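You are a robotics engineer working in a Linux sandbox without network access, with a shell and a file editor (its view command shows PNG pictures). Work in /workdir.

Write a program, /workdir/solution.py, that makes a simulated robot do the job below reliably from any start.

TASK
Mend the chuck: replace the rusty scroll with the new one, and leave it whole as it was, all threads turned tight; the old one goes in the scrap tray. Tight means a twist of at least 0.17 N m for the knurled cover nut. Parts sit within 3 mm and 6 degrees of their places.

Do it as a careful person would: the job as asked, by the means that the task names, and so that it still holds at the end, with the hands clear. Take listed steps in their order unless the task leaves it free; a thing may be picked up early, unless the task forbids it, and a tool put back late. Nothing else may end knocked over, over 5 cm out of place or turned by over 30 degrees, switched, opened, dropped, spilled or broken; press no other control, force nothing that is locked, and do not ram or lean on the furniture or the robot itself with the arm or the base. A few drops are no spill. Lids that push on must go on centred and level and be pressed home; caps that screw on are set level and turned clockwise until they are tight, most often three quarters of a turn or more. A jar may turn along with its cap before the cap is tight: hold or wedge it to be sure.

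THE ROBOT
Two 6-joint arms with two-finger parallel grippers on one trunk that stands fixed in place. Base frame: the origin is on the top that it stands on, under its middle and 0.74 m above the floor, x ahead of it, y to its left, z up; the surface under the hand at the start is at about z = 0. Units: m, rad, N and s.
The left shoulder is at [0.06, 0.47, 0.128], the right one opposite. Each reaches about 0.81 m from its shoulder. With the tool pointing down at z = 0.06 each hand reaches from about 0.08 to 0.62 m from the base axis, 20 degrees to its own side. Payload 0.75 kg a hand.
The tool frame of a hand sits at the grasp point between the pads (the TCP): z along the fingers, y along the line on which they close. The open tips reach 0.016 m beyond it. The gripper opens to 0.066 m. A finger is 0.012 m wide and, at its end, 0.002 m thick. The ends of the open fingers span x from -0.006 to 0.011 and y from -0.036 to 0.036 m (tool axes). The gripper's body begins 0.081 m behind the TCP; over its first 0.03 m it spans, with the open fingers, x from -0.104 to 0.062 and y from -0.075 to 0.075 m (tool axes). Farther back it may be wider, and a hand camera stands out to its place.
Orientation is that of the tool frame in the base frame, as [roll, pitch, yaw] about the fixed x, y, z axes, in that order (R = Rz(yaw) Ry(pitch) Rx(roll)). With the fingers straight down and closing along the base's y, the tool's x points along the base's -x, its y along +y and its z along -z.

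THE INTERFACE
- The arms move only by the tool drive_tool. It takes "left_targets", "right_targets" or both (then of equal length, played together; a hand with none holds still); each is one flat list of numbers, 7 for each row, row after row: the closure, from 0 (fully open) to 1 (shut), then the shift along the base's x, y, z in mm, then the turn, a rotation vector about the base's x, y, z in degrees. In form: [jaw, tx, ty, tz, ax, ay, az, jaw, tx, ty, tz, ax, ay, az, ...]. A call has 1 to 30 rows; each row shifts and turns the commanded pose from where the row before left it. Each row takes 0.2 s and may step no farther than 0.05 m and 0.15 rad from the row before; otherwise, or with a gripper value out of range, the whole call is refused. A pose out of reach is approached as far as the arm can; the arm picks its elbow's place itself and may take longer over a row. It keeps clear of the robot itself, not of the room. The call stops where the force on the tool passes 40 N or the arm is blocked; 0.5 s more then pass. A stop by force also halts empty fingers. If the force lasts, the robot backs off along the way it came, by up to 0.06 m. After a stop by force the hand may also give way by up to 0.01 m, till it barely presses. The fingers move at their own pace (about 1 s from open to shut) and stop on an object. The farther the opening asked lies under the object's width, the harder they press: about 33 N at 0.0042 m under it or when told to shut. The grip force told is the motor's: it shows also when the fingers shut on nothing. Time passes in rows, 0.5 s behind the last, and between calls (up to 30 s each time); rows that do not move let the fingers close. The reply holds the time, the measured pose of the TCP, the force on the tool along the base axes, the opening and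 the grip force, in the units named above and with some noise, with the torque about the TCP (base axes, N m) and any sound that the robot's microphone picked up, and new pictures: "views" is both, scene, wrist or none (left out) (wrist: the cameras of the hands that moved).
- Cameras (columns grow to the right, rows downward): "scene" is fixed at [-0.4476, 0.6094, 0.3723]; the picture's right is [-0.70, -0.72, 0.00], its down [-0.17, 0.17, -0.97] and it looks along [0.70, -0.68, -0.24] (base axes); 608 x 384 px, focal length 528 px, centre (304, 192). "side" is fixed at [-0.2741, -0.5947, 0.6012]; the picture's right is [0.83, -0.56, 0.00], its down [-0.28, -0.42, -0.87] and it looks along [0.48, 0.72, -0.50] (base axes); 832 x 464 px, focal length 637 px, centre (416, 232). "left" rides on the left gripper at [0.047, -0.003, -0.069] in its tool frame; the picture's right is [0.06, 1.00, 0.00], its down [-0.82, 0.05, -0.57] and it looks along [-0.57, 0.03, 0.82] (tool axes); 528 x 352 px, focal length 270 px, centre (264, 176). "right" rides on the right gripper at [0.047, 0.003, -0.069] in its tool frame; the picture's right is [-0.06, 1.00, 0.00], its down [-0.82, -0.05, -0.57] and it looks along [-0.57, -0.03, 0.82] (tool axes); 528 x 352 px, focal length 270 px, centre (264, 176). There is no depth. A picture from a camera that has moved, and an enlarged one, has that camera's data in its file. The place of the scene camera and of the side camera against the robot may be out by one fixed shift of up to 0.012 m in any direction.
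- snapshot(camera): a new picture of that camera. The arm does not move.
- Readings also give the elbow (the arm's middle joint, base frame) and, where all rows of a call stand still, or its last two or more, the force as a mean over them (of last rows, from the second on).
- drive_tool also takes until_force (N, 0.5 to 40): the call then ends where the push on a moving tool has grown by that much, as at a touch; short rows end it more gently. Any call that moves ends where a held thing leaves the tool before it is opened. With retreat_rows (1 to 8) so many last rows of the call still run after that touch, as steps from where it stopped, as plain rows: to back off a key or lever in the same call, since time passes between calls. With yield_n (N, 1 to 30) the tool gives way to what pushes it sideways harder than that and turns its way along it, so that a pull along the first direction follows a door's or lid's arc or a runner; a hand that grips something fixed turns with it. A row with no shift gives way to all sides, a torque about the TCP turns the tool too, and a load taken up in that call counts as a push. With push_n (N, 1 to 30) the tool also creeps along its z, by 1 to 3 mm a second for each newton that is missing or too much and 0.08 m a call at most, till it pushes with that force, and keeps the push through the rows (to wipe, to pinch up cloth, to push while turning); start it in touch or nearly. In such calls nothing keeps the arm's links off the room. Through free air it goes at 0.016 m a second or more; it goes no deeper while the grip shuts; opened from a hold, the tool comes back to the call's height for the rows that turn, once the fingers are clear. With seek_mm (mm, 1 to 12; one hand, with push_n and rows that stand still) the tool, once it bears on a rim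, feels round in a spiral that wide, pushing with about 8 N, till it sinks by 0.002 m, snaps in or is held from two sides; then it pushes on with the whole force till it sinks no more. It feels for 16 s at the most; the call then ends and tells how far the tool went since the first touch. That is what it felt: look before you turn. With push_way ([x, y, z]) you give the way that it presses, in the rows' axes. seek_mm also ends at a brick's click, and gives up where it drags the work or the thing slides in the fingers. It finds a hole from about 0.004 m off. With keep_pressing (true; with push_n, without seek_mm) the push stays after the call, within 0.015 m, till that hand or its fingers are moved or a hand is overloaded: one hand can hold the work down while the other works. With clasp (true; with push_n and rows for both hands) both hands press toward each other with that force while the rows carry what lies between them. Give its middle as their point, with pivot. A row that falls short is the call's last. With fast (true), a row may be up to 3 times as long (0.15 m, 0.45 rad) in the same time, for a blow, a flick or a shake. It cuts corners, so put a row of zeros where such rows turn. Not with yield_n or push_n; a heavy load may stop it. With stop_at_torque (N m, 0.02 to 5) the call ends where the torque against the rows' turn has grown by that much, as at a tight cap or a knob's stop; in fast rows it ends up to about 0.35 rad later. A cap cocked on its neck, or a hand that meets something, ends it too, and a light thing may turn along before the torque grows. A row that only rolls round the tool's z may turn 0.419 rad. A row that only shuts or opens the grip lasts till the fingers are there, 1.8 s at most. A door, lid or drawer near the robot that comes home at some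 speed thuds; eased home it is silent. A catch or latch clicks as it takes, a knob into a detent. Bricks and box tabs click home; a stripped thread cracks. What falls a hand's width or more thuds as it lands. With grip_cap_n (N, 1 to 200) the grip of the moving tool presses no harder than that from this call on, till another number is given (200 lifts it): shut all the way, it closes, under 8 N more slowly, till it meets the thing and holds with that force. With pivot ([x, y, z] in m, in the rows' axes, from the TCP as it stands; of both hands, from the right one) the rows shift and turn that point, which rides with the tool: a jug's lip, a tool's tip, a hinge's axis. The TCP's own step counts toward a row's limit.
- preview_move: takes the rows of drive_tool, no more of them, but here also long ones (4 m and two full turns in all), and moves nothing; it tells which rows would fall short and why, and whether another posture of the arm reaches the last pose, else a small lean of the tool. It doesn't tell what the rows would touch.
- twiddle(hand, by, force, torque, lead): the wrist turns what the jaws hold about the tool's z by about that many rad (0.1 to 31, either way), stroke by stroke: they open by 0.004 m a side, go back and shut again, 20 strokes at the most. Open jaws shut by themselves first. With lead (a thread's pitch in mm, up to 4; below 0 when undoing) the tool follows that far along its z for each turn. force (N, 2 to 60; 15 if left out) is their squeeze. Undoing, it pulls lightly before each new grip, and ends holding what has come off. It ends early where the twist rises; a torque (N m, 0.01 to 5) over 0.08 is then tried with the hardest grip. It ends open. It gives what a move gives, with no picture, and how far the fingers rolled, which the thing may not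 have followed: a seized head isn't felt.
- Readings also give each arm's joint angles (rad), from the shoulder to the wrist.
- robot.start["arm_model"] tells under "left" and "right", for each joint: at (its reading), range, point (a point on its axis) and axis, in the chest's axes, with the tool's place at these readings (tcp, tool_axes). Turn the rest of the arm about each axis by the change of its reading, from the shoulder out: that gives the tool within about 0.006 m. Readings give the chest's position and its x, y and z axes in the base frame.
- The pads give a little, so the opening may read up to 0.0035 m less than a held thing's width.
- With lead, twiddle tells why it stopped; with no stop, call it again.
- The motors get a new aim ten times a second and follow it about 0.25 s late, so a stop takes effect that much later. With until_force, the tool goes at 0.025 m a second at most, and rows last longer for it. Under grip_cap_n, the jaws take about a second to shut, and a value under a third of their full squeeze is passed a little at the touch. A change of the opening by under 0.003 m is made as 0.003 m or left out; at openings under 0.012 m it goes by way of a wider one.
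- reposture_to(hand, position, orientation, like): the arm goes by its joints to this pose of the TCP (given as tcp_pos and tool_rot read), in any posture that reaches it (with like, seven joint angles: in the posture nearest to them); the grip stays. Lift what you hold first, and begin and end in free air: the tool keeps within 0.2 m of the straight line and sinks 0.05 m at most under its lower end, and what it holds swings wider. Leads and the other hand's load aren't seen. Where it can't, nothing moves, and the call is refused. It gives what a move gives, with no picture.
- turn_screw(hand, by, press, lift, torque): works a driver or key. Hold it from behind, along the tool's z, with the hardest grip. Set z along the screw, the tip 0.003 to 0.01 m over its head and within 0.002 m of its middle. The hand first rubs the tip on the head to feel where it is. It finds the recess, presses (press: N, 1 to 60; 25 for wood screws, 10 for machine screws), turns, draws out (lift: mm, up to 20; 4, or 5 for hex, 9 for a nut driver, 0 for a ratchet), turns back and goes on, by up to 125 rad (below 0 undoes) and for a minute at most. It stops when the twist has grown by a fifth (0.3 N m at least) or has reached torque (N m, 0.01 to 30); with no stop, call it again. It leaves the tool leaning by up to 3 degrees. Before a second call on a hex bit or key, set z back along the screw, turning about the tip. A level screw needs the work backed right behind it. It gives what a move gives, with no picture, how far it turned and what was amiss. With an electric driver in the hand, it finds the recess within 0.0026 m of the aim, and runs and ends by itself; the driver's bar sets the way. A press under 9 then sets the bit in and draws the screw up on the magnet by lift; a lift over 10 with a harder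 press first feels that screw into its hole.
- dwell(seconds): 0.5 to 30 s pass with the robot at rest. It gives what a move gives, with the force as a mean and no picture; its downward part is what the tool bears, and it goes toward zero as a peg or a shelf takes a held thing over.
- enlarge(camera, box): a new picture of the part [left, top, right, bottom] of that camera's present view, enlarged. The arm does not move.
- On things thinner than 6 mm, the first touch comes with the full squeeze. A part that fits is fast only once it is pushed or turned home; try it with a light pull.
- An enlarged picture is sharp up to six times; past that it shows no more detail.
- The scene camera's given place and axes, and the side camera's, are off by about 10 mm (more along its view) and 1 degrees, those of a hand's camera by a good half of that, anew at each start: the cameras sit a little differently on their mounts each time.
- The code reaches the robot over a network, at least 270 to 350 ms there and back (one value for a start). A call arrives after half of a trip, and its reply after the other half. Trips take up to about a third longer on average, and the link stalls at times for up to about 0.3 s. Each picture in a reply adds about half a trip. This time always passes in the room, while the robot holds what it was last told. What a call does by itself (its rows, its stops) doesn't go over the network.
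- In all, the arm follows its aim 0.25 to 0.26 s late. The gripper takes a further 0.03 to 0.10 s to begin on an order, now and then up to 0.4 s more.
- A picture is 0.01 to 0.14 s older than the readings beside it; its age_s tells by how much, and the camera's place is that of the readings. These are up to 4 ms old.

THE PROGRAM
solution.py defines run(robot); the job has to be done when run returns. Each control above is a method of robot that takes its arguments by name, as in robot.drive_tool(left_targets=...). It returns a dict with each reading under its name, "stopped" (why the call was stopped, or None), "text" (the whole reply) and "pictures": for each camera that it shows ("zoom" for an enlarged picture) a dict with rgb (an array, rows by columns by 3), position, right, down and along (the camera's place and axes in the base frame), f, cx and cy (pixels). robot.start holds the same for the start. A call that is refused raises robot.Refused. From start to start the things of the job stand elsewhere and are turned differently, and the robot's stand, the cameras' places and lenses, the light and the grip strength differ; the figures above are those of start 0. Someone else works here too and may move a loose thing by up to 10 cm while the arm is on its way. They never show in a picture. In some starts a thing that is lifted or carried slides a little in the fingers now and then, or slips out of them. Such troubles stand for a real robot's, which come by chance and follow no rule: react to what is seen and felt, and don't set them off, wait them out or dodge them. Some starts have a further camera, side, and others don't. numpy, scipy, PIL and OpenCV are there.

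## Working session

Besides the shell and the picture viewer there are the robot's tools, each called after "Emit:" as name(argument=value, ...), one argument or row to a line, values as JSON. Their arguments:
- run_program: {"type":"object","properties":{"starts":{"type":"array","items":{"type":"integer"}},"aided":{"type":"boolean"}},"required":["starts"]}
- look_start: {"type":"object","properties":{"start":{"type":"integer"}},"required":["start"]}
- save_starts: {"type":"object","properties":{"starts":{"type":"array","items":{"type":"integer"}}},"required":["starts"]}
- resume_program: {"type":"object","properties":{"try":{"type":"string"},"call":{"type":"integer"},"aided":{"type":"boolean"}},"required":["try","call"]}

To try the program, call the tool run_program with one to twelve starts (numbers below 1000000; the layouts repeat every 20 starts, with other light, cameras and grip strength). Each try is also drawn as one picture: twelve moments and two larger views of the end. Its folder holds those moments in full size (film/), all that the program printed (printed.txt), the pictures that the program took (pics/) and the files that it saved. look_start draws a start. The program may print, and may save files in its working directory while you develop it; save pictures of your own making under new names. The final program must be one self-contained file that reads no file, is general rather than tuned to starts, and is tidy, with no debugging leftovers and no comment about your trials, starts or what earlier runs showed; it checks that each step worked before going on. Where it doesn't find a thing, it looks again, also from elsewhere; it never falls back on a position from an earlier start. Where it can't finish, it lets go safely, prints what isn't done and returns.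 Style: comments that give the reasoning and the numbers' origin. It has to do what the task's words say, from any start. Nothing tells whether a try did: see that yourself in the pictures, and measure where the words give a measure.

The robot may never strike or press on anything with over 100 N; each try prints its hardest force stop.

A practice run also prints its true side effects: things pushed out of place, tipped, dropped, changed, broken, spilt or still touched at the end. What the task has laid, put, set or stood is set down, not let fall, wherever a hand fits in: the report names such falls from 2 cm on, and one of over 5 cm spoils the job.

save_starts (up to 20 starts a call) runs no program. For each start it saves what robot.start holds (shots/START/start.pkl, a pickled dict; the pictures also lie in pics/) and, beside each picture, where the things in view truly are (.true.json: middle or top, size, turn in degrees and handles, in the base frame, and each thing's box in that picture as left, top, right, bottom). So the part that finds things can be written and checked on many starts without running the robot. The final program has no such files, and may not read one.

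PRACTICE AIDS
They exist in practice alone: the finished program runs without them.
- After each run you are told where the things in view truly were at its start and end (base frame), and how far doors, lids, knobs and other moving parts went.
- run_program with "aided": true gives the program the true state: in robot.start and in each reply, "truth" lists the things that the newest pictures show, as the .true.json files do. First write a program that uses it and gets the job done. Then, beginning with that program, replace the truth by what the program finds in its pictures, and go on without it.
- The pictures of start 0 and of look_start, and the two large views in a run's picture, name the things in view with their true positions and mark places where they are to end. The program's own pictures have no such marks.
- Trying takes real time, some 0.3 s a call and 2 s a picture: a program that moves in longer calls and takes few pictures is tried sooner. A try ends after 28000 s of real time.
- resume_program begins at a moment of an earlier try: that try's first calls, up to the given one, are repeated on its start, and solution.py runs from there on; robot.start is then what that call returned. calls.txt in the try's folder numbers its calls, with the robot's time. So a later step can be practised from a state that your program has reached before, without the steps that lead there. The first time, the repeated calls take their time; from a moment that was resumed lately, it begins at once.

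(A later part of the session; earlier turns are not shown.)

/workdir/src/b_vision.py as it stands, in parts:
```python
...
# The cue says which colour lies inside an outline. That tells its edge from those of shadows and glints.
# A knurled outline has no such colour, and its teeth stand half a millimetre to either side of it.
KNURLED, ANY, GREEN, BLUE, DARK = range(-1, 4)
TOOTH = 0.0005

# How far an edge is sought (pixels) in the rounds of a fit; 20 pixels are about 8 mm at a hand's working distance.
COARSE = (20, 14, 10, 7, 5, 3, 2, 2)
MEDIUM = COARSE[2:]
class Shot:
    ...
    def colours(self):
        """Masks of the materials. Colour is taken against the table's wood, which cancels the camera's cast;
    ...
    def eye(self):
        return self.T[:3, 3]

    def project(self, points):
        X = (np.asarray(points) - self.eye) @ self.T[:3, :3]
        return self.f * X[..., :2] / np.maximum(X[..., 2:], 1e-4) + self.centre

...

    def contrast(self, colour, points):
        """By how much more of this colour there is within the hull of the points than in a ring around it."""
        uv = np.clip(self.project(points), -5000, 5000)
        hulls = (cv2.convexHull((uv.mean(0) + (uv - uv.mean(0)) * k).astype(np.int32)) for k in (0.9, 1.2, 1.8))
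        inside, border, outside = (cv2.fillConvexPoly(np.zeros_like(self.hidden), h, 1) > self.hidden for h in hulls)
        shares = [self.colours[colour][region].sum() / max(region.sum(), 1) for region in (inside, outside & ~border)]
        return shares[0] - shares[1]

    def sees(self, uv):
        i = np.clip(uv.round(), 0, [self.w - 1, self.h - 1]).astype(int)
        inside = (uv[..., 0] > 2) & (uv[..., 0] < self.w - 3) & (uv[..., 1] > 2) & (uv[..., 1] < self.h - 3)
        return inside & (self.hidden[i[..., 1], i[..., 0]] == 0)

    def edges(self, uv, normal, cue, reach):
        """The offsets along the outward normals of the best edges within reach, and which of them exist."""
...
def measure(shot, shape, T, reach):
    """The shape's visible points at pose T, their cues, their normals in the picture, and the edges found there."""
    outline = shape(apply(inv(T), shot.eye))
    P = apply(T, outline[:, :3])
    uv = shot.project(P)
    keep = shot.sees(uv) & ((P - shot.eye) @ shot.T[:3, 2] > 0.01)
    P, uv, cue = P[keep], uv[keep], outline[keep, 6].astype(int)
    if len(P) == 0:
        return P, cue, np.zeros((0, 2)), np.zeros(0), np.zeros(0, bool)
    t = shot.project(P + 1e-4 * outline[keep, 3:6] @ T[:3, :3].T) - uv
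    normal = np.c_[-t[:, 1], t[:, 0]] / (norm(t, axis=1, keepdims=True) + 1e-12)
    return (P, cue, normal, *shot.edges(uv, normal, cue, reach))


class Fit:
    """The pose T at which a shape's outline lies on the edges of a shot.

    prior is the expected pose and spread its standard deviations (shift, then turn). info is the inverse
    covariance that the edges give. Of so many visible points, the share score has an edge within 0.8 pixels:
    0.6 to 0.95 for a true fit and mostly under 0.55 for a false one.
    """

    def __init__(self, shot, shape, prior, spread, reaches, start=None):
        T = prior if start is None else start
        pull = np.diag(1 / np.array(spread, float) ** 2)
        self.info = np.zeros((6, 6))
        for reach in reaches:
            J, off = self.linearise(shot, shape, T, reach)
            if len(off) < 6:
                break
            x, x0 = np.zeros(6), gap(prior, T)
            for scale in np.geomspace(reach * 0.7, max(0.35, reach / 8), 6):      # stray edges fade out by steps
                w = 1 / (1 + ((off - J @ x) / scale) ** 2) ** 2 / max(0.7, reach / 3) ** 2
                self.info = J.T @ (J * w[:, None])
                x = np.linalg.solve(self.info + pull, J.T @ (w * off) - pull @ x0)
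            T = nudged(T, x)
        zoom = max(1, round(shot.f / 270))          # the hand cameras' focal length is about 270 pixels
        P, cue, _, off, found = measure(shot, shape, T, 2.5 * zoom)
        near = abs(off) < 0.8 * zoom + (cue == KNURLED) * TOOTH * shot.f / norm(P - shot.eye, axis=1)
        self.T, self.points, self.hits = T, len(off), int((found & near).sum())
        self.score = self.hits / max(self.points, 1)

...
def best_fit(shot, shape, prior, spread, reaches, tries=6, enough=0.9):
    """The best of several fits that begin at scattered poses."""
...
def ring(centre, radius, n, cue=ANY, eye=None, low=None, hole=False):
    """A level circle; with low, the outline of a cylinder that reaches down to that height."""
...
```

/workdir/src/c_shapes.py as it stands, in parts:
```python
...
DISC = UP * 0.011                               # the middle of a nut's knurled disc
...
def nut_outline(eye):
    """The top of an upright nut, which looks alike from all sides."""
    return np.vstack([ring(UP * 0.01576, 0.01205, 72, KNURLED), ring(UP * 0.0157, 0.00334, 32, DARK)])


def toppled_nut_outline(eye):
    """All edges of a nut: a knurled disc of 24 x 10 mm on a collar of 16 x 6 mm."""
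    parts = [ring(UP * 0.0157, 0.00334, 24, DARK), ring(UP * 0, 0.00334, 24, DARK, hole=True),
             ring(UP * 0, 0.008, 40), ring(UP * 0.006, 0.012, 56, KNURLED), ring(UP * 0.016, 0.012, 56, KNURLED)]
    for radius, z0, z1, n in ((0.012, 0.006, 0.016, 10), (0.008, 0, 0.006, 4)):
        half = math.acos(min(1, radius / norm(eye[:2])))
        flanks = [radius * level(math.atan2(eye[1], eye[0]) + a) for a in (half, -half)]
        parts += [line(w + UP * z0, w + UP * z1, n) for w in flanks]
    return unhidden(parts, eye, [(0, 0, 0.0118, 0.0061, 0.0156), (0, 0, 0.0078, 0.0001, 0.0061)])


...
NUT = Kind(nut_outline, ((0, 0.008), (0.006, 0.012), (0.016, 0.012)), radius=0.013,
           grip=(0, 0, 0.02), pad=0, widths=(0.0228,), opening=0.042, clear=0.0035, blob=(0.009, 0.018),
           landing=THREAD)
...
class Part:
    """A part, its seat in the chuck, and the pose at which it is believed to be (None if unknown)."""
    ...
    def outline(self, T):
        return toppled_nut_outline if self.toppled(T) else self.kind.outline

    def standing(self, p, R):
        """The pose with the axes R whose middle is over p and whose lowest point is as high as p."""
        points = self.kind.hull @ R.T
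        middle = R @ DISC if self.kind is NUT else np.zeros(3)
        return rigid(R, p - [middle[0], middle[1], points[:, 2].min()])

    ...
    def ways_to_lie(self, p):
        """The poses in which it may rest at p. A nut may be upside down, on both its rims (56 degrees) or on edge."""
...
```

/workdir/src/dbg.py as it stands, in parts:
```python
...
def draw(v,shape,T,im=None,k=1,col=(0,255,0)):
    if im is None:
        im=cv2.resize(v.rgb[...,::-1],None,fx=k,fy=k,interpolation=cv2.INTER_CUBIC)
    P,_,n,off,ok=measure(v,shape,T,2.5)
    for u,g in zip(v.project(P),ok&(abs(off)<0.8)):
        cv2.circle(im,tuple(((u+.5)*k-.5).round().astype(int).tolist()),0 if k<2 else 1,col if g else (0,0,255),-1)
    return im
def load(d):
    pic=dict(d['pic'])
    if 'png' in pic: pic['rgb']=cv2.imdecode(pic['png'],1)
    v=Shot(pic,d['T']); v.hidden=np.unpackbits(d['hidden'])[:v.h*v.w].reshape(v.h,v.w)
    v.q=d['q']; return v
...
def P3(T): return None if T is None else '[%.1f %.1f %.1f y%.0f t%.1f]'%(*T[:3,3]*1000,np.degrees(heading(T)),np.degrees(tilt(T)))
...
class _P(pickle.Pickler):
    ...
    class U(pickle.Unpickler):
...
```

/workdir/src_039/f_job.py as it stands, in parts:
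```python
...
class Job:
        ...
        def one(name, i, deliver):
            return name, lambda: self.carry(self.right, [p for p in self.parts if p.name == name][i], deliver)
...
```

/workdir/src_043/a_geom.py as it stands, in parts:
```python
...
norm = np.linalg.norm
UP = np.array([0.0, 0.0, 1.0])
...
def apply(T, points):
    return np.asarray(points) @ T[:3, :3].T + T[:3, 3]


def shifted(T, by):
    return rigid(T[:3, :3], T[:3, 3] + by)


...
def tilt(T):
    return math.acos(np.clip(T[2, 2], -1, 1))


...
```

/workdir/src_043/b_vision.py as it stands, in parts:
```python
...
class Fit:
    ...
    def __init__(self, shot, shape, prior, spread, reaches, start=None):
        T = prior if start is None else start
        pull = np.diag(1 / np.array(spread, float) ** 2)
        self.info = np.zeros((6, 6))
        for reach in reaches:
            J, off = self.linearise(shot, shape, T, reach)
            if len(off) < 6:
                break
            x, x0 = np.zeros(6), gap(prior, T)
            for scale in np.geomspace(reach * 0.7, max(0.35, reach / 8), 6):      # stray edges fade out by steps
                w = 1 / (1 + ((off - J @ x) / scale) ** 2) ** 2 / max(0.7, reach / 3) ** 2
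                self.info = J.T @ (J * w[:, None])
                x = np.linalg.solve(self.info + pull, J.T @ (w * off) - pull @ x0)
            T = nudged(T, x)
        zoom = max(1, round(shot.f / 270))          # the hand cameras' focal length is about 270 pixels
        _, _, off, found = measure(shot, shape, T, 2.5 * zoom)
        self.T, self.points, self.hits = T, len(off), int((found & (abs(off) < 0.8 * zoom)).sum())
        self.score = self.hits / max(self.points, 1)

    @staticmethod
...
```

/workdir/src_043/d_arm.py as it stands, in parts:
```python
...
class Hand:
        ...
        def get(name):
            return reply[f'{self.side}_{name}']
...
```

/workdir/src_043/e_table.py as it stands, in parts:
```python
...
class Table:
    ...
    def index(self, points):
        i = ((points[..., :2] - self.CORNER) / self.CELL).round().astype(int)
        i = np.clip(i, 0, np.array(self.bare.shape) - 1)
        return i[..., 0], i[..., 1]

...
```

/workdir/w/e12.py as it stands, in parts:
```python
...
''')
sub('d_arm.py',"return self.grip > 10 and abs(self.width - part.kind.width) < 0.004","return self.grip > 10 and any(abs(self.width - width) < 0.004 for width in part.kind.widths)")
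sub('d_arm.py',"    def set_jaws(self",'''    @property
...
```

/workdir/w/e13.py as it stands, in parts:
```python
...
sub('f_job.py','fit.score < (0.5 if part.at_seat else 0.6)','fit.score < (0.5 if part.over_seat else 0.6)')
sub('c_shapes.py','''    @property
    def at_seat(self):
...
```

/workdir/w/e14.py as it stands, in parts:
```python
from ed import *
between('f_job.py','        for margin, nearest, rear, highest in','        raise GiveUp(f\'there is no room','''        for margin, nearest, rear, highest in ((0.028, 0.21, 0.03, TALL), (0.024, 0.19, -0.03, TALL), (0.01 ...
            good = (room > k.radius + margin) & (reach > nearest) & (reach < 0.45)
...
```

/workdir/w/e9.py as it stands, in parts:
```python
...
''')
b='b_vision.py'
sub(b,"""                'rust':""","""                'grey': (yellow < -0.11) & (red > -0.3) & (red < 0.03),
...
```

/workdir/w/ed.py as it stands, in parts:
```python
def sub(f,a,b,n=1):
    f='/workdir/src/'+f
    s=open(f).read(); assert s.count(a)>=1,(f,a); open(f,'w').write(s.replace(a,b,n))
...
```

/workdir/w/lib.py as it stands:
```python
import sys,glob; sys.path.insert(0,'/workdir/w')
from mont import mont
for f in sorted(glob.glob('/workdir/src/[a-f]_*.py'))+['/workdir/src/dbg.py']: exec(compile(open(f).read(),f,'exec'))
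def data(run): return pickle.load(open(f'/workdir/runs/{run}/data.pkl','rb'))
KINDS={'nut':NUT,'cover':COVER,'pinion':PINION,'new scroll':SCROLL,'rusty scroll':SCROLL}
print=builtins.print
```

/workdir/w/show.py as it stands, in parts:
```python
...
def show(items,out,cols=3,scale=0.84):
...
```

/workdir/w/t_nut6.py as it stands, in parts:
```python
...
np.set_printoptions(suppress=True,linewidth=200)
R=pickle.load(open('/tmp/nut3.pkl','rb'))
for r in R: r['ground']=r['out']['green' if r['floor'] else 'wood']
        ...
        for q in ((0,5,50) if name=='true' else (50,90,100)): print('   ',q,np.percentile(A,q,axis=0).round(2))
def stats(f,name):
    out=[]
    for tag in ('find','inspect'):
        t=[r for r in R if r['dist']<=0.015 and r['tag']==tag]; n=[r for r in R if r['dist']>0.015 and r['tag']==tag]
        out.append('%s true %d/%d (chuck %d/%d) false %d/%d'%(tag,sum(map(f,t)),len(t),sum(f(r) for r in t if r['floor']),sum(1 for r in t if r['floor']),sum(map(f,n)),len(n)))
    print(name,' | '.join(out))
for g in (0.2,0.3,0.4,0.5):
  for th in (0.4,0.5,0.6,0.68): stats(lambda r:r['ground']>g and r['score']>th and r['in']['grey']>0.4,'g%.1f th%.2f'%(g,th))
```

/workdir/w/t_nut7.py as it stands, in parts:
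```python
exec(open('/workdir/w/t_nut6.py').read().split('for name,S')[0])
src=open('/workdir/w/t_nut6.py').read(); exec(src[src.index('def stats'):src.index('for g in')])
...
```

```bash
cd /workdir && cat > w/t_nut9.py <<'E'
exec(open('/workdir/w/lib.py').read())
part=Part('n',NUT,'grey',np.eye(4)); ims=[]
for run,i in (('043_start406',73),('043_start406',77),('043_start400',83),('040_start210',67),('043_start415',71),('043_start406',67)):
    d=data(run)[0][i]; shot=load(d); g=d['fit']
    spread=np.r_[0.005,0.005,0.003,[0.06 if tilt(g)>0.08 else 0.015]*2,0.1]
    fit=best_fit(shot,part.outline(g),g,spread,COARSE,tries=8,enough=0.8)
    P,cue,n,off,ok=measure(shot,nut_outline,fit.T,2.5); print(run,i,fit.score,P3(fit.T),off[cue==DARK].round(1)[::3],ok[cue==DARK].mean(),off[cue==KNURLED].std().round(2))
    im=draw(shot,part.outline(g),fit.T,k=5); u=(shot.project(apply(fit.T,DISC))*5).astype(int); im=cv2.copyMakeBorder(im,220,220,220,220,0); ims.append(im[u[1]:u[1]+440,u[0]:u[0]+440])
cv2.imwrite('w/show.png',np.vstack([np.hstack(ims[:3]),np.hstack(ims[3:])]))
E
python3 w/t_nut9.py
```

```text
043_start406 73 0.7019230769230769 [187.1 -22.2 90.1 y-0 t0.2] [1.2 1.  0.9 1.  1.  1.  1.2 1.4 1.2 1.4 1.2] 1.0 0.54
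043_start406 77 0.6923076923076923 [186.9 -22.6 89.7 y0 t0.0] [1.3 0.9 1.  1.3 1.2 1.4 1.4 1.3 1.4 1.2 1.1] 1.0 0.56
043_start400 83 0.7019230769230769 [198.0 28.7 88.5 y-117 t0.2] [0.9 0.9 0.8 1.  1.  1.  1.1 1.3 1.1 1.  1. ] 1.0 0.38
040_start210 67 0.7884615384615384 [369.0 -176.4 -4.1 y-78 t0.1] [1.  1.1 0.9 0.8 0.9 0.8 0.8 0.6 0.8 0.9 0.9] 1.0 0.33
043_start415 71 0.7692307692307693 [105.6 -83.6 94.8 y-0 t0.6] [-0.1 -1.1 -1.3 -1.  -0.   0.1 -0.3 -0.6 -0.4  0.1  0.2] 1.0 97531.54
043_start406 67 0.8653846153846154 [239.3 -186.2 -0.1 y-32 t0.3] [ 1.9  0.5  0.4  0.1  0.7  0.6  0.4  0.  -0.1  0.7  1.4] 1.0 0.88
```

View /workdir/w/show.png

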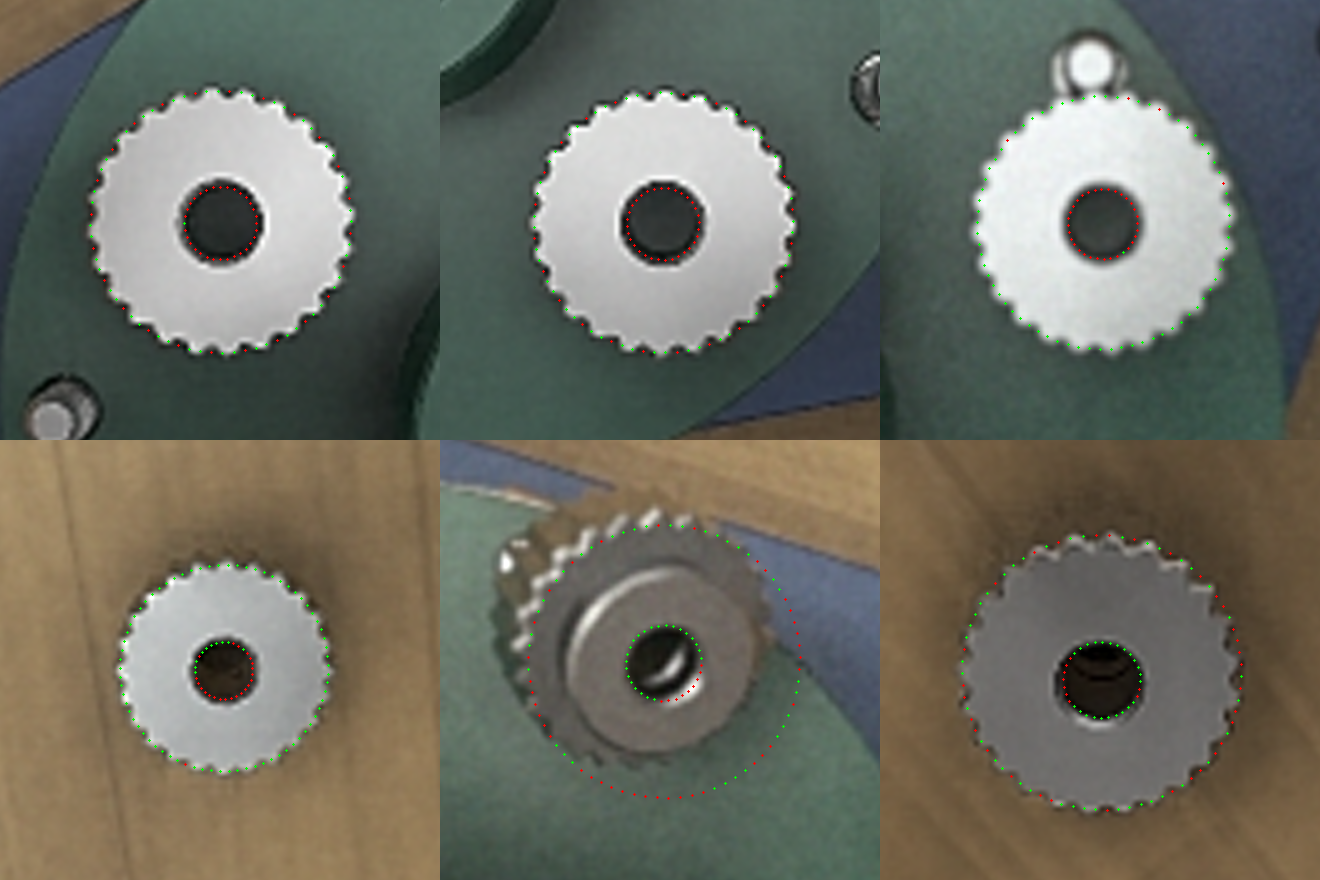

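```bash
cd /workdir && cat > w/t_nut10.py <<'E'
exec(open('/workdir/w/lib.py').read())
part=Part('n',NUT,'grey',np.eye(4))
# the bore's apparent radius on true upright nuts
O=[]
for run in sorted(glob.glob('/workdir/runs/04[023]_*')):
    run=run.split('/')[-1]; D,x=data(run); o=[]
    for i,d in enumerate(D):
        if d.get('part','').split()[-1:]!=['nut'] or tilt(d['fit'])>0.1: continue
        shot=load(d); T=d['fit']
        if d['tag']=='measure_held': shot.T=d['tool']@d['mount']
        P,cue,n,off,ok=measure(shot,nut_outline,T,2.5*round(shot.f/270)); k=(cue==DARK)&ok
        if k.sum()<15 or shot.contrast('grey',apply(T,NUT.hull))<0.5: continue
        s=norm(P[k]-shot.eye,axis=1)/shot.f*1000
        O.append((d['tag']=='inspect',*np.percentile(off[k]*s,[15,50,85])))
O=np.array(O)
for t in (1,0): print('inspect' if t else 'held',(O[:,0]==t).sum(),'\n',np.percentile(O[O[:,0]==t,1:],[0,5,25,50,75,95,100],axis=0).T.round(2))
E
python3 w/t_nut10.py
```

```text
inspect 121 
 [[-1.15 -0.36 -0.11 -0.04  0.03  0.1   0.4 ]
 [-0.49 -0.16  0.01  0.09  0.17  0.28  0.49]
 [-0.12  0.01  0.22  0.38  0.46  0.65  0.93]]
held 449 
 [[-0.21 -0.1  -0.04 -0.02 -0.    0.01  0.36]
 [-0.08 -0.02  0.01  0.02  0.04  0.32  0.61]
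 [-0.03  0.03  0.14  0.27  0.42  0.72  0.84]]
```

```bash
cd /workdir && python3 - <<'E'
exec(open('w/ed.py').read())
b='b_vision.py'; c='c_shapes.py'
sub(b,"""# A knurled outline has no such colour, and its teeth stand half a millimetre to either side of it.
KNURLED, ANY, GREEN, BLUE, DARK = range(-1, 4)
TOOTH = 0.0005
""","""# ROUGH is added to it for teeth and chamfers, whose edges show up to half a millimetre off the outline.
ANY, GREEN, BLUE, DARK, ROUGH = range(5)
""")
sub(b,"(cue == KNURLED) * TOOTH * shot.f","(cue >= ROUGH) * 0.0005 * shot.f")
sub(b,"shot.edges(uv, normal, cue, reach))","shot.edges(uv, normal, cue % ROUGH, reach))")
sub(c,"72, KNURLED), ring(UP * 0.0157, 0.00334, 32, DARK)","72, ROUGH), ring(UP * 0.0157, 0.00334, 32, DARK + ROUGH)")
sub(c,"ring(UP * 0.0157, 0.00334, 24, DARK), ring(UP * 0, 0.00334, 24, DARK, hole=True)","ring(UP * 0.0157, 0.00334, 24, DARK + ROUGH), ring(UP * 0, 0.00334, 24, DARK + ROUGH, hole=True)")
sub(c,"KNURLED","ROUGH",9)
E
grep -n "ROUGH" src/*.py | cut -c1-160; python3 w/t_nut8.py | awk 'NR<=7 || ($7>0.55 && $10>0.15)'
```

```text
src/b_vision.py:8:# ROUGH is added to it for teeth and chamfers, whose edges show up to half a millimetre off the outline.
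src/b_vision.py:9:ANY, GREEN, BLUE, DARK, ROUGH = range(5)
src/b_vision.py:117:    return (P, cue, normal, *shot.edges(uv, normal, cue % ROUGH, reach))
src/b_vision.py:144:        near = abs(off) < 0.8 * zoom + (cue >= ROUGH) * 0.0005 * shot.f / norm(P - shot.eye, axis=1)
src/c_shapes.py:63:    return np.vstack([ring(UP * 0.01576, 0.01205, 72, ROUGH), ring(UP * 0.0157, 0.00334, 32, DARK + ROUGH)])
src/c_shapes.py:68:    parts = [ring(UP * 0.0157, 0.00334, 24, DARK + ROUGH), ring(UP * 0, 0.00334, 24, DARK + ROUGH, hole=True),
src/c_shapes.py:69:             ring(UP * 0, 0.008, 40), ring(UP * 0.006, 0.012, 56, ROUGH), ring(UP * 0.016, 0.012, 56, ROUGH)]
124
[[ 0.    0.   -1.   -1.  ]
 [ 0.23  0.39  0.08  0.26]
 [ 0.96  0.49  0.28  0.81]
 [ 1.    0.55  0.45  0.94]
 [ 1.    0.65  0.51  0.98]
 [ 1.    1.    0.53  0.99]]
042_start312 78 True 90 91 13 0.85 149 0.55 0.51
043_start405 73 True 90 0 1 0.66 104 0.68 0.53
043_start405 92 True 57 0 1 0.56 104 0.51 0.52
043_start406 95 True 0 92 105 0.63 122 0.46 0.75
043_start415 65 True 153 0 103 0.61 104 0.47 0.17
043_start415 67 True 153 56 100 0.76 127 0.65 0.6
043_start415 71 True 153 1 93 0.86 104 0.76 0.65
043_start415 74 False 0 63 7 0.63 144 0.52 0.4
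043_start415 77 False 0 103 11 0.66 160 0.69 0.18
043_start415 87 False 153 87 13 0.61 165 0.58 0.29
043_start415 91 True 153 93 105 0.82 76 0.79 0.88
```

```bash
cd /workdir && python3 - <<'E'
exec(open('w/ed.py').read())
c='c_shapes.py'; f='f_job.py'; d='d_arm.py'
sub(c,'''    def standing(self, p, R):''','''    def likeness(self, shot, fit):
        """A fit's score, or 0 if it rests on so few points that it may be chance. A nut is so small and rough that
        wood grain may fit it, so its colour counts too: that stands out by 0.5 to 1 on a nut and under 0.5 elsewhere."""
        if fit.points < 45:
            return 0
        if self.kind is NUT:
            return fit.score + (shot.contrast(self.colour, apply(fit.T, NUT.hull)) - 0.8) / 2
        return fit.score

    def standing(self, p, R):''')
E
cat > w/t_nut11.py <<'E'
exec(open('/workdir/w/lib.py').read())
R=pickle.load(open('/tmp/nut3.pkl','rb')); part=Part('n',NUT,'grey',np.eye(4))
for run in sorted({r['run'] for r in R}):
    D,x=data(run); last=None
    for r in R:
        if r['run']==run:
            if last!=r['i']: shot=load(D[r['i']]); last=r['i']
            f=Fit(shot,part.outline(r['T']),r['T'],[1]*6,()); r['new']=f.score; r['like']=part.likeness(shot,f)
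src=open('/workdir/w/t_nut6.py').read(); exec(src[src.index('def stats'):src.index('for g in')])
for th in (0.55,0.6,0.65,0.68,0.72,0.76):
    stats(lambda r:r['like']>th,'like>%.2f'%th); stats(lambda r:r['like']>th and r['points']>85,'   and n>85')
for r in R:
    if r['dist']<=0.015 and r['like']<0.75: print(r['run'],r['i'],r['tag'],r['floor'],'s%.2f like %.2f n%d rng %.2f d%.3f'%(r['new'],r['like'],r['points'],r['rng'],r['dist']),r['tilt'],round(math.degrees(tilt(r['T']))))
E
python3 w/t_nut11.py
```

```text
like>0.55 find true 90/90 (chuck 21/21) false 87/458 | inspect true 202/211 (chuck 37/39) false 82/449
   and n>85 find true 81/90 (chuck 18/21) false 72/458 | inspect true 189/211 (chuck 34/39) false 63/449
like>0.60 find true 90/90 (chuck 21/21) false 56/458 | inspect true 199/211 (chuck 37/39) false 47/449
   and n>85 find true 81/90 (chuck 18/21) false 43/458 | inspect true 186/211 (chuck 34/39) false 38/449
like>0.65 find true 90/90 (chuck 21/21) false 31/458 | inspect true 195/211 (chuck 34/39) false 25/449
   and n>85 find true 81/90 (chuck 18/21) false 23/458 | inspect true 183/211 (chuck 32/39) false 19/449
like>0.68 find true 89/90 (chuck 21/21) false 20/458 | inspect true 192/211 (chuck 32/39) false 17/449
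   and n>85 find true 80/90 (chuck 18/21) false 13/458 | inspect true 181/211 (chuck 30/39) false 11/449
like>0.72 find true 85/90 (chuck 18/21) false 13/458 | inspect true 186/211 (chuck 27/39) false 11/449
   and n>85 find true 76/90 (chuck 15/21) false 8/458 | inspect true 175/211 (chuck 25/39) false 7/449
like>0.76 find true 82/90 (chuck 18/21) false 8/458 | inspect true 181/211 (chuck 24/39) false 6/449
   and n>85 find true 74/90 (chuck 15/21) false 4/458 | inspect true 170/211 (chuck 22/39) false 3/449
040_start212 64 inspect 0 s0.59 like 0.54 n56 rng 0.14 d0.008 0 90
042_start304 68 inspect 0 s0.65 like 0.46 n77 rng 0.18 d0.004 0 90
042_start310 77 inspect 0 s0.63 like 0.54 n71 rng 0.16 d0.004 0 90
042_start311 27 inspect 0 s0.71 like 0.53 n127 rng 0.19 d0.003 90 90
042_start312 76 inspect 0 s0.74 like 0.74 n164 rng 0.13 d0.006 90 90
042_start312 77 find 0 s0.82 like 0.75 n166 rng 0.39 d0.005 90 90
042_start312 78 inspect 0 s0.70 like 0.57 n142 rng 0.14 d0.005 90 56
042_start312 79 inspect 0 s0.58 like 0.41 n168 rng 0.14 d0.003 90 179
043_start400 21 inspect 0.092 s0.70 like 0.75 n118 rng 0.14 d0.004 90 89
043_start400 83 inspect 0.092 s0.53 like 0.34 n122 rng 0.13 d0.008 0 90
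043_start400 84 inspect 0.092 s0.69 like 0.45 n123 rng 0.12 d0.010 0 90
043_start402 34 find 0 s0.69 like 0.66 n104 rng 0.51 d0.011 0 0
043_start402 34 find 0 s0.75 like 0.69 n140 rng 0.54 d0.008 0 56
043_start405 25 inspect 0 s0.71 like 0.72 n164 rng 0.15 d0.001 90 90
043_start405 27 inspect 0 s0.65 like 0.60 n157 rng 0.15 d0.005 90 90
043_start405 69 inspect 0 s0.60 like 0.48 n176 rng 0.27 d0.003 180 179
043_start405 72 inspect 0 s0.66 like 0.57 n164 rng 0.13 d0.001 180 91
043_start405 75 inspect 0 s0.61 like 0.46 n136 rng 0.13 d0.009 90 89
043_start405 76 inspect 0 s0.59 like 0.55 n107 rng 0.16 d0.001 57 57
043_start405 92 inspect 0 s0.63 like 0.68 n132 rng 0.14 d0.002 57 56
043_start406 70 inspect 0.092 s0.63 like 0.61 n123 rng 0.12 d0.002 0 90
043_start406 77 inspect 0.092 s0.65 like 0.65 n124 rng 0.13 d0.004 0 90
043_start406 82 inspect 0.092 s0.68 like 0.75 n136 rng 0.13 d0.001 0 180
043_start406 85 inspect 0.092 s0.63 like 0.66 n124 rng 0.13 d0.000 0 90
043_start406 95 inspect 0.092 s0.66 like 0.71 n134 rng 0.13 d0.002 0 180
043_start412 22 inspect 0.092 s0.65 like 0.65 n65 rng 0.15 d0.002 0 56
043_start415 66 find 0.092 s0.83 like 0.71 n137 rng 0.26 d0.003 153 56
043_start415 67 inspect 0.092 s0.77 like 0.71 n127 rng 0.12 d0.001 153 56
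043_start415 71 inspect 0.092 s0.71 like 0.69 n147 rng 0.13 d0.002 153 56
043_start415 79 find 0.092 s0.81 like 0.69 n104 rng 0.43 d0.003 153 0
043_start415 83 inspect 0.092 s0.72 like 0.61 n154 rng 0.13 d0.002 153 89
043_start415 85 find 0 s0.74 like 0.73 n81 rng 0.49 d0.008 0 0
043_start415 91 inspect 0.092 s0.70 like 0.71 n90 rng 0.12 d0.012 153 57
043_start415 96 find 0.092 s0.82 like 0.69 n152 rng 0.49 d0.014 153 91
043_start415 100 inspect 0.092 s0.73 like 0.71 n130 rng 0.13 d0.010 153 90
043_start417 68 inspect 0 s0.68 like 0.68 n69 rng 0.14 d0.006 0 90
```

```bash
cd /workdir && cat > w/t_nut12.py <<'E'
exec(open('/workdir/w/lib.py').read())
R=pickle.load(open('/tmp/nut3.pkl','rb')); part=Part('n',NUT,'grey',np.eye(4)); last=None
for r in R:
    if r['dist']<=0.015 and r['tag']=='inspect' and r['rng']<0.2 and (r['tilt']>20 or r['run'] in('043_start406','043_start400') and r['floor']):
        if last!=r['run']: D,x=data(r['run']); last=r['run']
        shot=load(D[r['i']]); p=r['p']; out=[]
        for tip in (0.02,0.2):
            fits=[Fit(shot,part.outline(T),T,[0.006]*3+[tip,tip,0.2],MEDIUM) for T in part.ways_to_lie(p)]
            f=max(fits,key=lambda f:part.likeness(shot,f)); g=shifted(f.T,UP*(p[2]-apply(f.T,NUT.hull)[:,2].min()))
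            spread=np.r_[0.005,0.005,0.003,[0.06 if tilt(g)>0.08 else 0.015]*2,0.1]
            h=best_fit(shot,part.outline(g),g,spread,COARSE,tries=8,enough=0.8)
            out.append('cand %.2f t%3.0f -> s%.2f like %.2f t%3.0f n%d'%(part.likeness(shot,f),math.degrees(tilt(f.T)),h.score,part.likeness(shot,h),math.degrees(tilt(h.T)),h.points))
        print(r['run'][:3],r['run'][-3:],r['i'],'true t%d'%r['tilt'],'rng %.2f'%r['rng'],' | '.join(out))
E
python3 w/t_nut12.py
```

```text
042 311 27 true t90 rng 0.19 cand 0.74 t 89 -> s0.77 like 0.74 t 87 n165 | cand 0.74 t 87 -> s0.73 like 0.70 t 84 n165
042 311 73 true t56 rng 0.14 cand 0.91 t 57 -> s0.90 like 0.92 t 58 n152 | cand 0.93 t 58 -> s0.90 like 0.92 t 58 n154
042 311 74 true t56 rng 0.14 cand 1.01 t 56 -> s0.91 like 1.00 t 58 n136 | cand 1.01 t 56 -> s0.90 like 0.99 t 57 n135
042 312 76 true t90 rng 0.13 cand 0.74 t 90 -> s0.76 like 0.75 t 89 n164 | cand 0.71 t 59 -> s0.72 like 0.72 t 60 n160
042 312 78 true t90 rng 0.14 cand 0.57 t 56 -> s0.71 like 0.58 t 56 n142 | cand 0.55 t 56 -> s0.70 like 0.57 t 56 n142
042 312 79 true t90 rng 0.14 cand 0.46 t 56 -> s0.62 like 0.46 t 58 n136 | cand 0.48 t 55 -> s0.57 like 0.40 t 58 n159
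043 400 21 true t90 rng 0.14 cand 0.75 t 89 -> s0.58 like 0.63 t 88 n159 | cand 0.67 t 88 -> s0.62 like 0.65 t 88 n159
043 400 25 true t90 rng 0.11 cand 0.99 t 90 -> s0.90 like 1.00 t 93 n142 | cand 1.00 t 93 -> s0.89 like 0.99 t 93 n142
043 400 26 true t90 rng 0.12 cand 0.99 t 90 -> s0.86 like 0.96 t 93 n124 | cand 0.95 t 93 -> s0.86 like 0.96 t 94 n124
043 400 27 true t0 rng 0.16 cand 0.99 t  1 -> s0.97 like 1.01 t  0 n102 | cand 1.02 t  3 -> s0.99 like 1.03 t  4 n100
043 400 27 true t0 rng 0.13 cand 1.00 t  0 -> s1.00 like 1.00 t  0 n104 | cand 1.00 t  3 -> s1.00 like 1.00 t  4 n104
043 400 82 true t0 rng 0.13 cand 1.04 t  0 -> s1.00 like 1.04 t  0 n104 | cand 1.05 t  3 -> s1.00 like 1.05 t  3 n104
043 400 83 true t0 rng 0.13 cand 0.34 t 90 -> s0.56 like 0.37 t 90 n122 | cand 0.54 t 39 -> s0.58 like 0.56 t 40 n137
043 400 84 true t0 rng 0.12 cand 0.45 t 90 -> s0.54 like 0.35 t 91 n122 | cand 0.37 t 88 -> s0.55 like 0.32 t 91 n122
043 405 25 true t90 rng 0.15 cand 0.75 t  0 -> s0.77 like 0.75 t  0 n104 | cand 0.76 t  9 -> s0.74 like 0.72 t 11 n104
043 405 27 true t90 rng 0.15 cand 0.62 t 56 -> s0.56 like 0.50 t 58 n153 | cand 0.64 t 64 -> s0.69 like 0.64 t 65 n154
043 405 72 true t180 rng 0.13 cand 0.64 t 56 -> s0.66 like 0.55 t 57 n125 | cand 0.64 t 85 -> s0.74 like 0.64 t 85 n136
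043 405 73 true t90 rng 0.15 cand 0.80 t 56 -> s0.78 like 0.82 t 55 n129 | cand 0.83 t 53 -> s0.78 like 0.82 t 54 n128
043 405 75 true t90 rng 0.13 cand 0.46 t 89 -> s0.89 like 0.69 t 92 n140 | cand 0.45 t 85 -> s0.89 like 0.69 t 91 n139
043 405 76 true t57 rng 0.16 cand 0.64 t 56 -> s0.58 like 0.58 t 58 n79 | cand 0.68 t101 -> s0.72 like 0.61 t101 n85
043 405 92 true t57 rng 0.14 cand 0.69 t  0 -> s0.62 like 0.69 t  0 n104 | cand 0.70 t 52 -> s0.66 like 0.72 t 49 n128
043 405 95 true t57 rng 0.14 cand 0.99 t 56 -> s0.90 like 0.96 t 56 n128 | cand 0.98 t 57 -> s0.92 like 0.99 t 57 n128
043 406 20 true t0 rng 0.13 cand 1.07 t  0 -> s1.00 like 1.07 t  0 n104 | cand 1.06 t  5 -> s1.00 like 1.06 t  5 n104
043 406 69 true t0 rng 0.13 cand 1.02 t  0 -> s1.00 like 1.02 t  1 n104 | cand 1.04 t  4 -> s1.00 like 1.04 t  4 n104
043 406 70 true t0 rng 0.12 cand 1.05 t  0 -> s1.00 like 1.05 t  0 n104 | cand 1.05 t  4 -> s1.00 like 1.04 t  4 n104
043 406 73 true t0 rng 0.13 cand 1.05 t  0 -> s1.00 like 1.05 t  0 n104 | cand 1.05 t  5 -> s1.00 like 1.04 t  5 n104
043 406 77 true t0 rng 0.13 cand 1.05 t  0 -> s1.00 like 1.05 t  0 n104 | cand 1.05 t  1 -> s1.00 like 1.05 t  1 n104
043 406 82 true t0 rng 0.13 cand 1.07 t  0 -> s1.00 like 1.07 t  0 n104 | cand 1.07 t  6 -> s1.00 like 1.07 t  7 n104
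043 406 85 true t0 rng 0.13 cand 1.08 t  0 -> s1.00 like 1.08 t  0 n104 | cand 1.08 t  2 -> s1.00 like 1.08 t  2 n104
043 406 88 true t0 rng 0.13 cand 1.06 t  0 -> s1.00 like 1.06 t  0 n104 | cand 1.04 t  7 -> s1.00 like 1.04 t  8 n104
043 406 94 true t0 rng 0.11 cand 0.87 t  0 -> s1.00 like 0.87 t  0 n104 | cand 0.87 t  0 -> s1.00 like 0.87 t  0 n104
043 406 95 true t0 rng 0.13 cand 1.04 t  0 -> s1.00 like 1.04 t  0 n104 | cand 1.04 t  4 -> s1.00 like 1.04 t  4 n104
043 415 65 true t153 rng 0.12 cand 0.81 t 90 -> s0.70 like 0.77 t 90 n70 | cand 0.80 t 90 -> s0.66 like 0.74 t 90 n73
043 415 67 true t153 rng 0.12 cand 0.71 t 56 -> s0.79 like 0.73 t 57 n127 | cand 0.74 t 44 -> s0.81 like 0.75 t 43 n123
043 415 71 true t153 rng 0.13 cand 0.78 t 56 -> s0.83 like 0.80 t 52 n143 | cand 0.78 t 52 -> s0.80 like 0.78 t 54 n146
043 415 83 true t153 rng 0.13 cand 0.71 t 91 -> s0.73 like 0.66 t 92 n131 | cand 0.69 t 48 -> s0.73 like 0.70 t 49 n142
043 415 90 true t153 rng 0.12 cand 0.80 t 56 -> s0.74 like 0.81 t 56 n107 | cand 0.88 t 50 -> s0.73 like 0.67 t 51 n102
043 415 91 true t153 rng 0.12 cand 0.71 t 57 -> s0.67 like 0.69 t 53 n116 | cand 0.65 t 59 -> s0.60 like 0.56 t 58 n111
043 415 97 true t153 rng 0.12 cand 0.80 t 89 -> s0.81 like 0.76 t 90 n89 | cand 0.83 t 85 -> s0.69 like 0.68 t 84 n164
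043 415 100 true t153 rng 0.13 cand 0.71 t 90 -> s0.74 like 0.72 t 89 n129 | cand 0.72 t 89 -> s0.74 like 0.72 t 89 n129
```

```bash
cd /workdir && cp src_043/[bc]_*.py src/ && cp src_043/dbg.py src/ && python3 - <<'E'
exec(open('w/ed.py').read())
b='b_vision.py'; c='c_shapes.py'; f='f_job.py'; d='d_arm.py'
sub(b,'''    def sees(self, uv):''','''    def contrast(self, colour, points):
        """By how much more of this colour there is within the hull of the points than in a ring around it."""
        uv = np.clip(self.project(points), -5000, 5000)
        hulls = (cv2.convexHull((uv.mean(0) + (uv - uv.mean(0)) * k).astype(np.int32)) for k in (0.9, 1.2, 1.8))
        inside, border, outside = (cv2.fillConvexPoly(np.zeros_like(self.hidden), h, 1) > self.hidden for h in hulls)
        shares = [self.colours[colour][region].sum() / max(region.sum(), 1) for region in (inside, outside & ~border)]
        return shares[0] - shares[1]

    def sees(self, uv):''')
sub(b,'''    0.6 to 0.95 for a true fit and mostly under 0.55 for a false one.
''','''    0.6 to 0.95 for a true fit and mostly under 0.55 for a false one. rough_score allows half a millimetre more.
''')
sub(b,'''        _, _, off, found = measure(shot, shape, T, 2.5 * zoom)
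        self.T, self.points, self.hits = T, len(off), int((found & (abs(off) < 0.8 * zoom)).sum())
        self.score = self.hits / max(self.points, 1)
''','''        P, _, off, found = measure(shot, shape, T, 2.5 * zoom)
        miss = (abs(off) - 0.8 * zoom)[found] * norm(P[found] - shot.eye, axis=1) / shot.f
        self.T, self.points, self.hits = T, len(off), int((miss < 0).sum())
        self.score, self.rough_score = np.array([self.hits, (miss < 0.0005).sum()]) / max(self.points, 1)
''')
sub(c,'''    def standing(self, p, R):''','''    def likeness(self, shot, fit):
        """A fit's score, or 0 if it rests on so few points that it may be chance. A nut has teeth and chamfers, so
        its rough score counts. Wood grain may pass that too, but a nut's colour stands out by about 0.8 as well."""
        if fit.points < 45:
            return 0
        if self.kind is NUT:
            return fit.rough_score + (shot.contrast(self.colour, apply(fit.T, NUT.hull)) - 0.8) / 2
        return fit.score

    def standing(self, p, R):''')
E
cat > w/t_nut12.py <<'E'
exec(open('/workdir/w/lib.py').read())
R=pickle.load(open('/tmp/nut3.pkl','rb')); part=Part('n',NUT,'grey',np.eye(4)); last=None; U=[]
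def foot(T): return np.r_[apply(T,DISC)[:2],apply(T,NUT.hull)[:,2].min()]
for n,r in enumerate(R):
    odd=r['tilt']>20 or r['run'] in('043_start406','043_start400') and r['floor']
    if r['dist']<=0.015 and r['tag']=='inspect' and r['rng']<0.2 and (odd or n%3==0):
        if last!=r['run']: D,x=data(r['run']); last=r['run']
        shot=load(D[r['i']]); p=r['p']; out=[]
        key=lambda f:part.likeness(shot,f)
        fits=[Fit(shot,part.outline(T),T,[0.006]*3+[0.02,0.02,0.2],MEDIUM) for T in part.ways_to_lie(p)]
        f=max(fits,key=key); g=shifted(f.T,UP*(p[2]-apply(f.T,NUT.hull)[:,2].min()))
        spread=np.r_[0.005,0.005,0.003,[0.06 if tilt(g)>0.08 else 0.015]*2,0.1]
        h=best_fit(shot,part.outline(g),g,spread,COARSE,tries=8,enough=0.8)
        out.append('cand %.2f t%3.0f -> like %.2f t%3.0f'%(key(f),math.degrees(tilt(f.T)),key(h),math.degrees(tilt(h.T))))
        for reach in (COARSE,MEDIUM):
            q=foot(h.T); q[2]=p[2]
            fits=[Fit(shot,part.outline(T),T,[0.005,0.005,0.003,0.06,0.06,0.15],reach) for T in part.ways_to_lie(q)]
            b=max(fits[2:],key=key); out.append('up %.2f flip %.2f t%3.0f top %.2f t%3.0f'%(key(fits[0]),key(fits[1]),math.degrees(tilt(fits[1].T)),key(b),math.degrees(tilt(b.T))))
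        if r['tilt']>20: print(r['run'][:3],r['run'][-3:],r['i'],'true t%d'%r['tilt'],'rng %.2f'%r['rng'],' | '.join(out))
        else: U.append((key(h),key(fits[1]),key(b),key(h)-key(fits[1]),key(h)-key(b)))
print(len(U)); print(np.percentile(U,[0,5,10,50,95,100],axis=0).round(2))
E
time python3 w/t_nut12.py
```

```text
042 311 27 true t90 rng 0.19 cand 0.80 t 89 -> like 0.76 t 87 | up 0.53 flip 0.56 t178 top 0.79 t 88 | up 0.53 flip 0.57 t178 top 0.78 t 87
042 311 73 true t56 rng 0.14 cand 0.96 t 56 -> like 0.95 t 58 | up 0.71 flip 0.60 t178 top 0.97 t 58 | up 0.63 flip 0.55 t179 top 0.98 t 58
042 311 74 true t56 rng 0.14 cand 1.04 t 56 -> like 1.02 t 59 | up 0.72 flip 0.56 t178 top 1.07 t 59 | up 0.77 flip 0.55 t178 top 1.06 t 59
042 312 76 true t90 rng 0.13 cand 0.77 t 90 -> like 0.77 t 89 | up 0.59 flip 0.69 t174 top 0.77 t 89 | up 0.59 flip 0.53 t176 top 0.77 t 93
042 312 78 true t90 rng 0.14 cand 0.61 t 56 -> like 0.60 t 56 | up 0.45 flip 0.56 t175 top 0.79 t 90 | up 0.45 flip 0.58 t179 top 0.78 t 90
042 312 79 true t90 rng 0.14 cand 0.56 t 57 -> like 0.43 t 55 | up 0.44 flip 0.38 t179 top 0.53 t 55 | up 0.24 flip 0.38 t175 top 0.41 t 55
043 400 21 true t90 rng 0.14 cand 0.86 t 89 -> like 0.70 t 88 | up 0.54 flip 0.59 t176 top 0.77 t 89 | up 0.56 flip 0.62 t176 top 0.77 t 87
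043 400 25 true t90 rng 0.11 cand 1.06 t 90 -> like 1.07 t 93 | up 0.74 flip 0.52 t178 top 1.08 t 93 | up 0.59 flip 0.50 t178 top 1.08 t 93
043 400 26 true t90 rng 0.12 cand 1.03 t 90 -> like 1.04 t 93 | up 0.72 flip 0.50 t179 top 1.05 t 92 | up 0.72 flip 0.57 t179 top 1.05 t 92
043 405 25 true t90 rng 0.15 cand 0.81 t 90 -> like 0.81 t 89 | up 0.76 flip 0.75 t176 top 0.86 t 90 | up 0.74 flip 0.78 t174 top 0.86 t 90
043 405 27 true t90 rng 0.15 cand 0.72 t 90 -> like 0.57 t 89 | up 0.18 flip 0.37 t179 top 0.71 t 55 | up 0.23 flip 0.38 t173 top 0.64 t 91
043 405 72 true t180 rng 0.13 cand 0.69 t 91 -> like 0.63 t 90 | up 0.42 flip 0.72 t180 top 0.70 t 86 | up 0.59 flip 0.71 t179 top 0.64 t 90
043 405 73 true t90 rng 0.15 cand 0.86 t 90 -> like 0.86 t 92 | up 0.69 flip 0.74 t179 top 0.85 t 89 | up 0.43 flip 0.76 t179 top 0.81 t 89
043 405 75 true t90 rng 0.13 cand 0.51 t 89 -> like 0.75 t 92 | up 0.50 flip 0.06 t177 top 0.78 t 90 | up 0.34 flip 0.07 t177 top 0.76 t 91
043 405 76 true t57 rng 0.16 cand 0.70 t 56 -> like 0.65 t 58 | up 0.46 flip 0.59 t178 top 0.86 t 88 | up 0.42 flip 0.58 t178 top 0.83 t 89
043 405 92 true t57 rng 0.14 cand 0.73 t 56 -> like 0.70 t 56 | up 0.68 flip 0.55 t180 top 0.96 t 58 | up 0.64 flip 0.45 t176 top 0.93 t 56
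043 405 95 true t57 rng 0.14 cand 1.04 t 56 -> like 1.03 t 56 | up 0.95 flip 0.62 t175 top 1.05 t 57 | up 0.94 flip 0.66 t175 top 1.05 t 56
043 415 65 true t153 rng 0.12 cand 0.84 t 90 -> like 0.81 t 90 | up 0.64 flip 0.68 t177 top 0.92 t 53 | up 0.67 flip 0.53 t180 top 0.91 t 54
043 415 67 true t153 rng 0.12 cand 0.77 t 56 -> like 0.77 t 57 | up 0.56 flip 0.48 t175 top 0.77 t 87 | up 0.62 flip 0.46 t175 top 0.78 t 87
043 415 71 true t153 rng 0.13 cand 0.84 t 56 -> like 0.85 t 53 | up 0.65 flip 0.55 t178 top 0.83 t 53 | up 0.69 flip 0.62 t177 top 0.86 t 55
043 415 83 true t153 rng 0.13 cand 0.81 t 90 -> like 0.77 t 90 | up 0.66 flip 0.53 t180 top 0.79 t 89 | up 0.71 flip 0.60 t179 top 0.85 t 55
043 415 90 true t153 rng 0.12 cand 0.87 t 91 -> like 0.87 t 91 | up 0.63 flip 0.77 t179 top 0.90 t 94 | up 0.64 flip 0.73 t177 top 0.85 t 91
043 415 91 true t153 rng 0.12 cand 0.79 t 57 -> like 0.70 t 55 | up 0.38 flip 0.76 t178 top 0.63 t 59 | up 0.37 flip 0.45 t180 top 0.68 t 61
043 415 97 true t153 rng 0.12 cand 0.88 t 89 -> like 0.87 t 89 | up 0.61 flip 0.79 t175 top 0.93 t 90 | up 0.63 flip 0.72 t176 top 0.90 t 56
043 415 100 true t153 rng 0.13 cand 0.80 t 56 -> like 0.53 t 48 | up 0.47 flip 0.51 t178 top 0.55 t 91 | up 0.26 flip 0.52 t179 top 0.53 t 55
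63
[[ 0.44  0.2   0.45 -0.01 -0.14]
 [ 0.83  0.36  0.66  0.22  0.06]
 [ 0.99  0.6   0.72  0.24  0.12]
 [ 1.06  0.67  0.83  0.37  0.21]
 [ 1.08  0.83  0.94  0.47  0.31]
 [ 1.09  0.84  0.97  0.66  0.36]]
real	4m36.500s
user	4m35.805s
sys	0m0.736s
```

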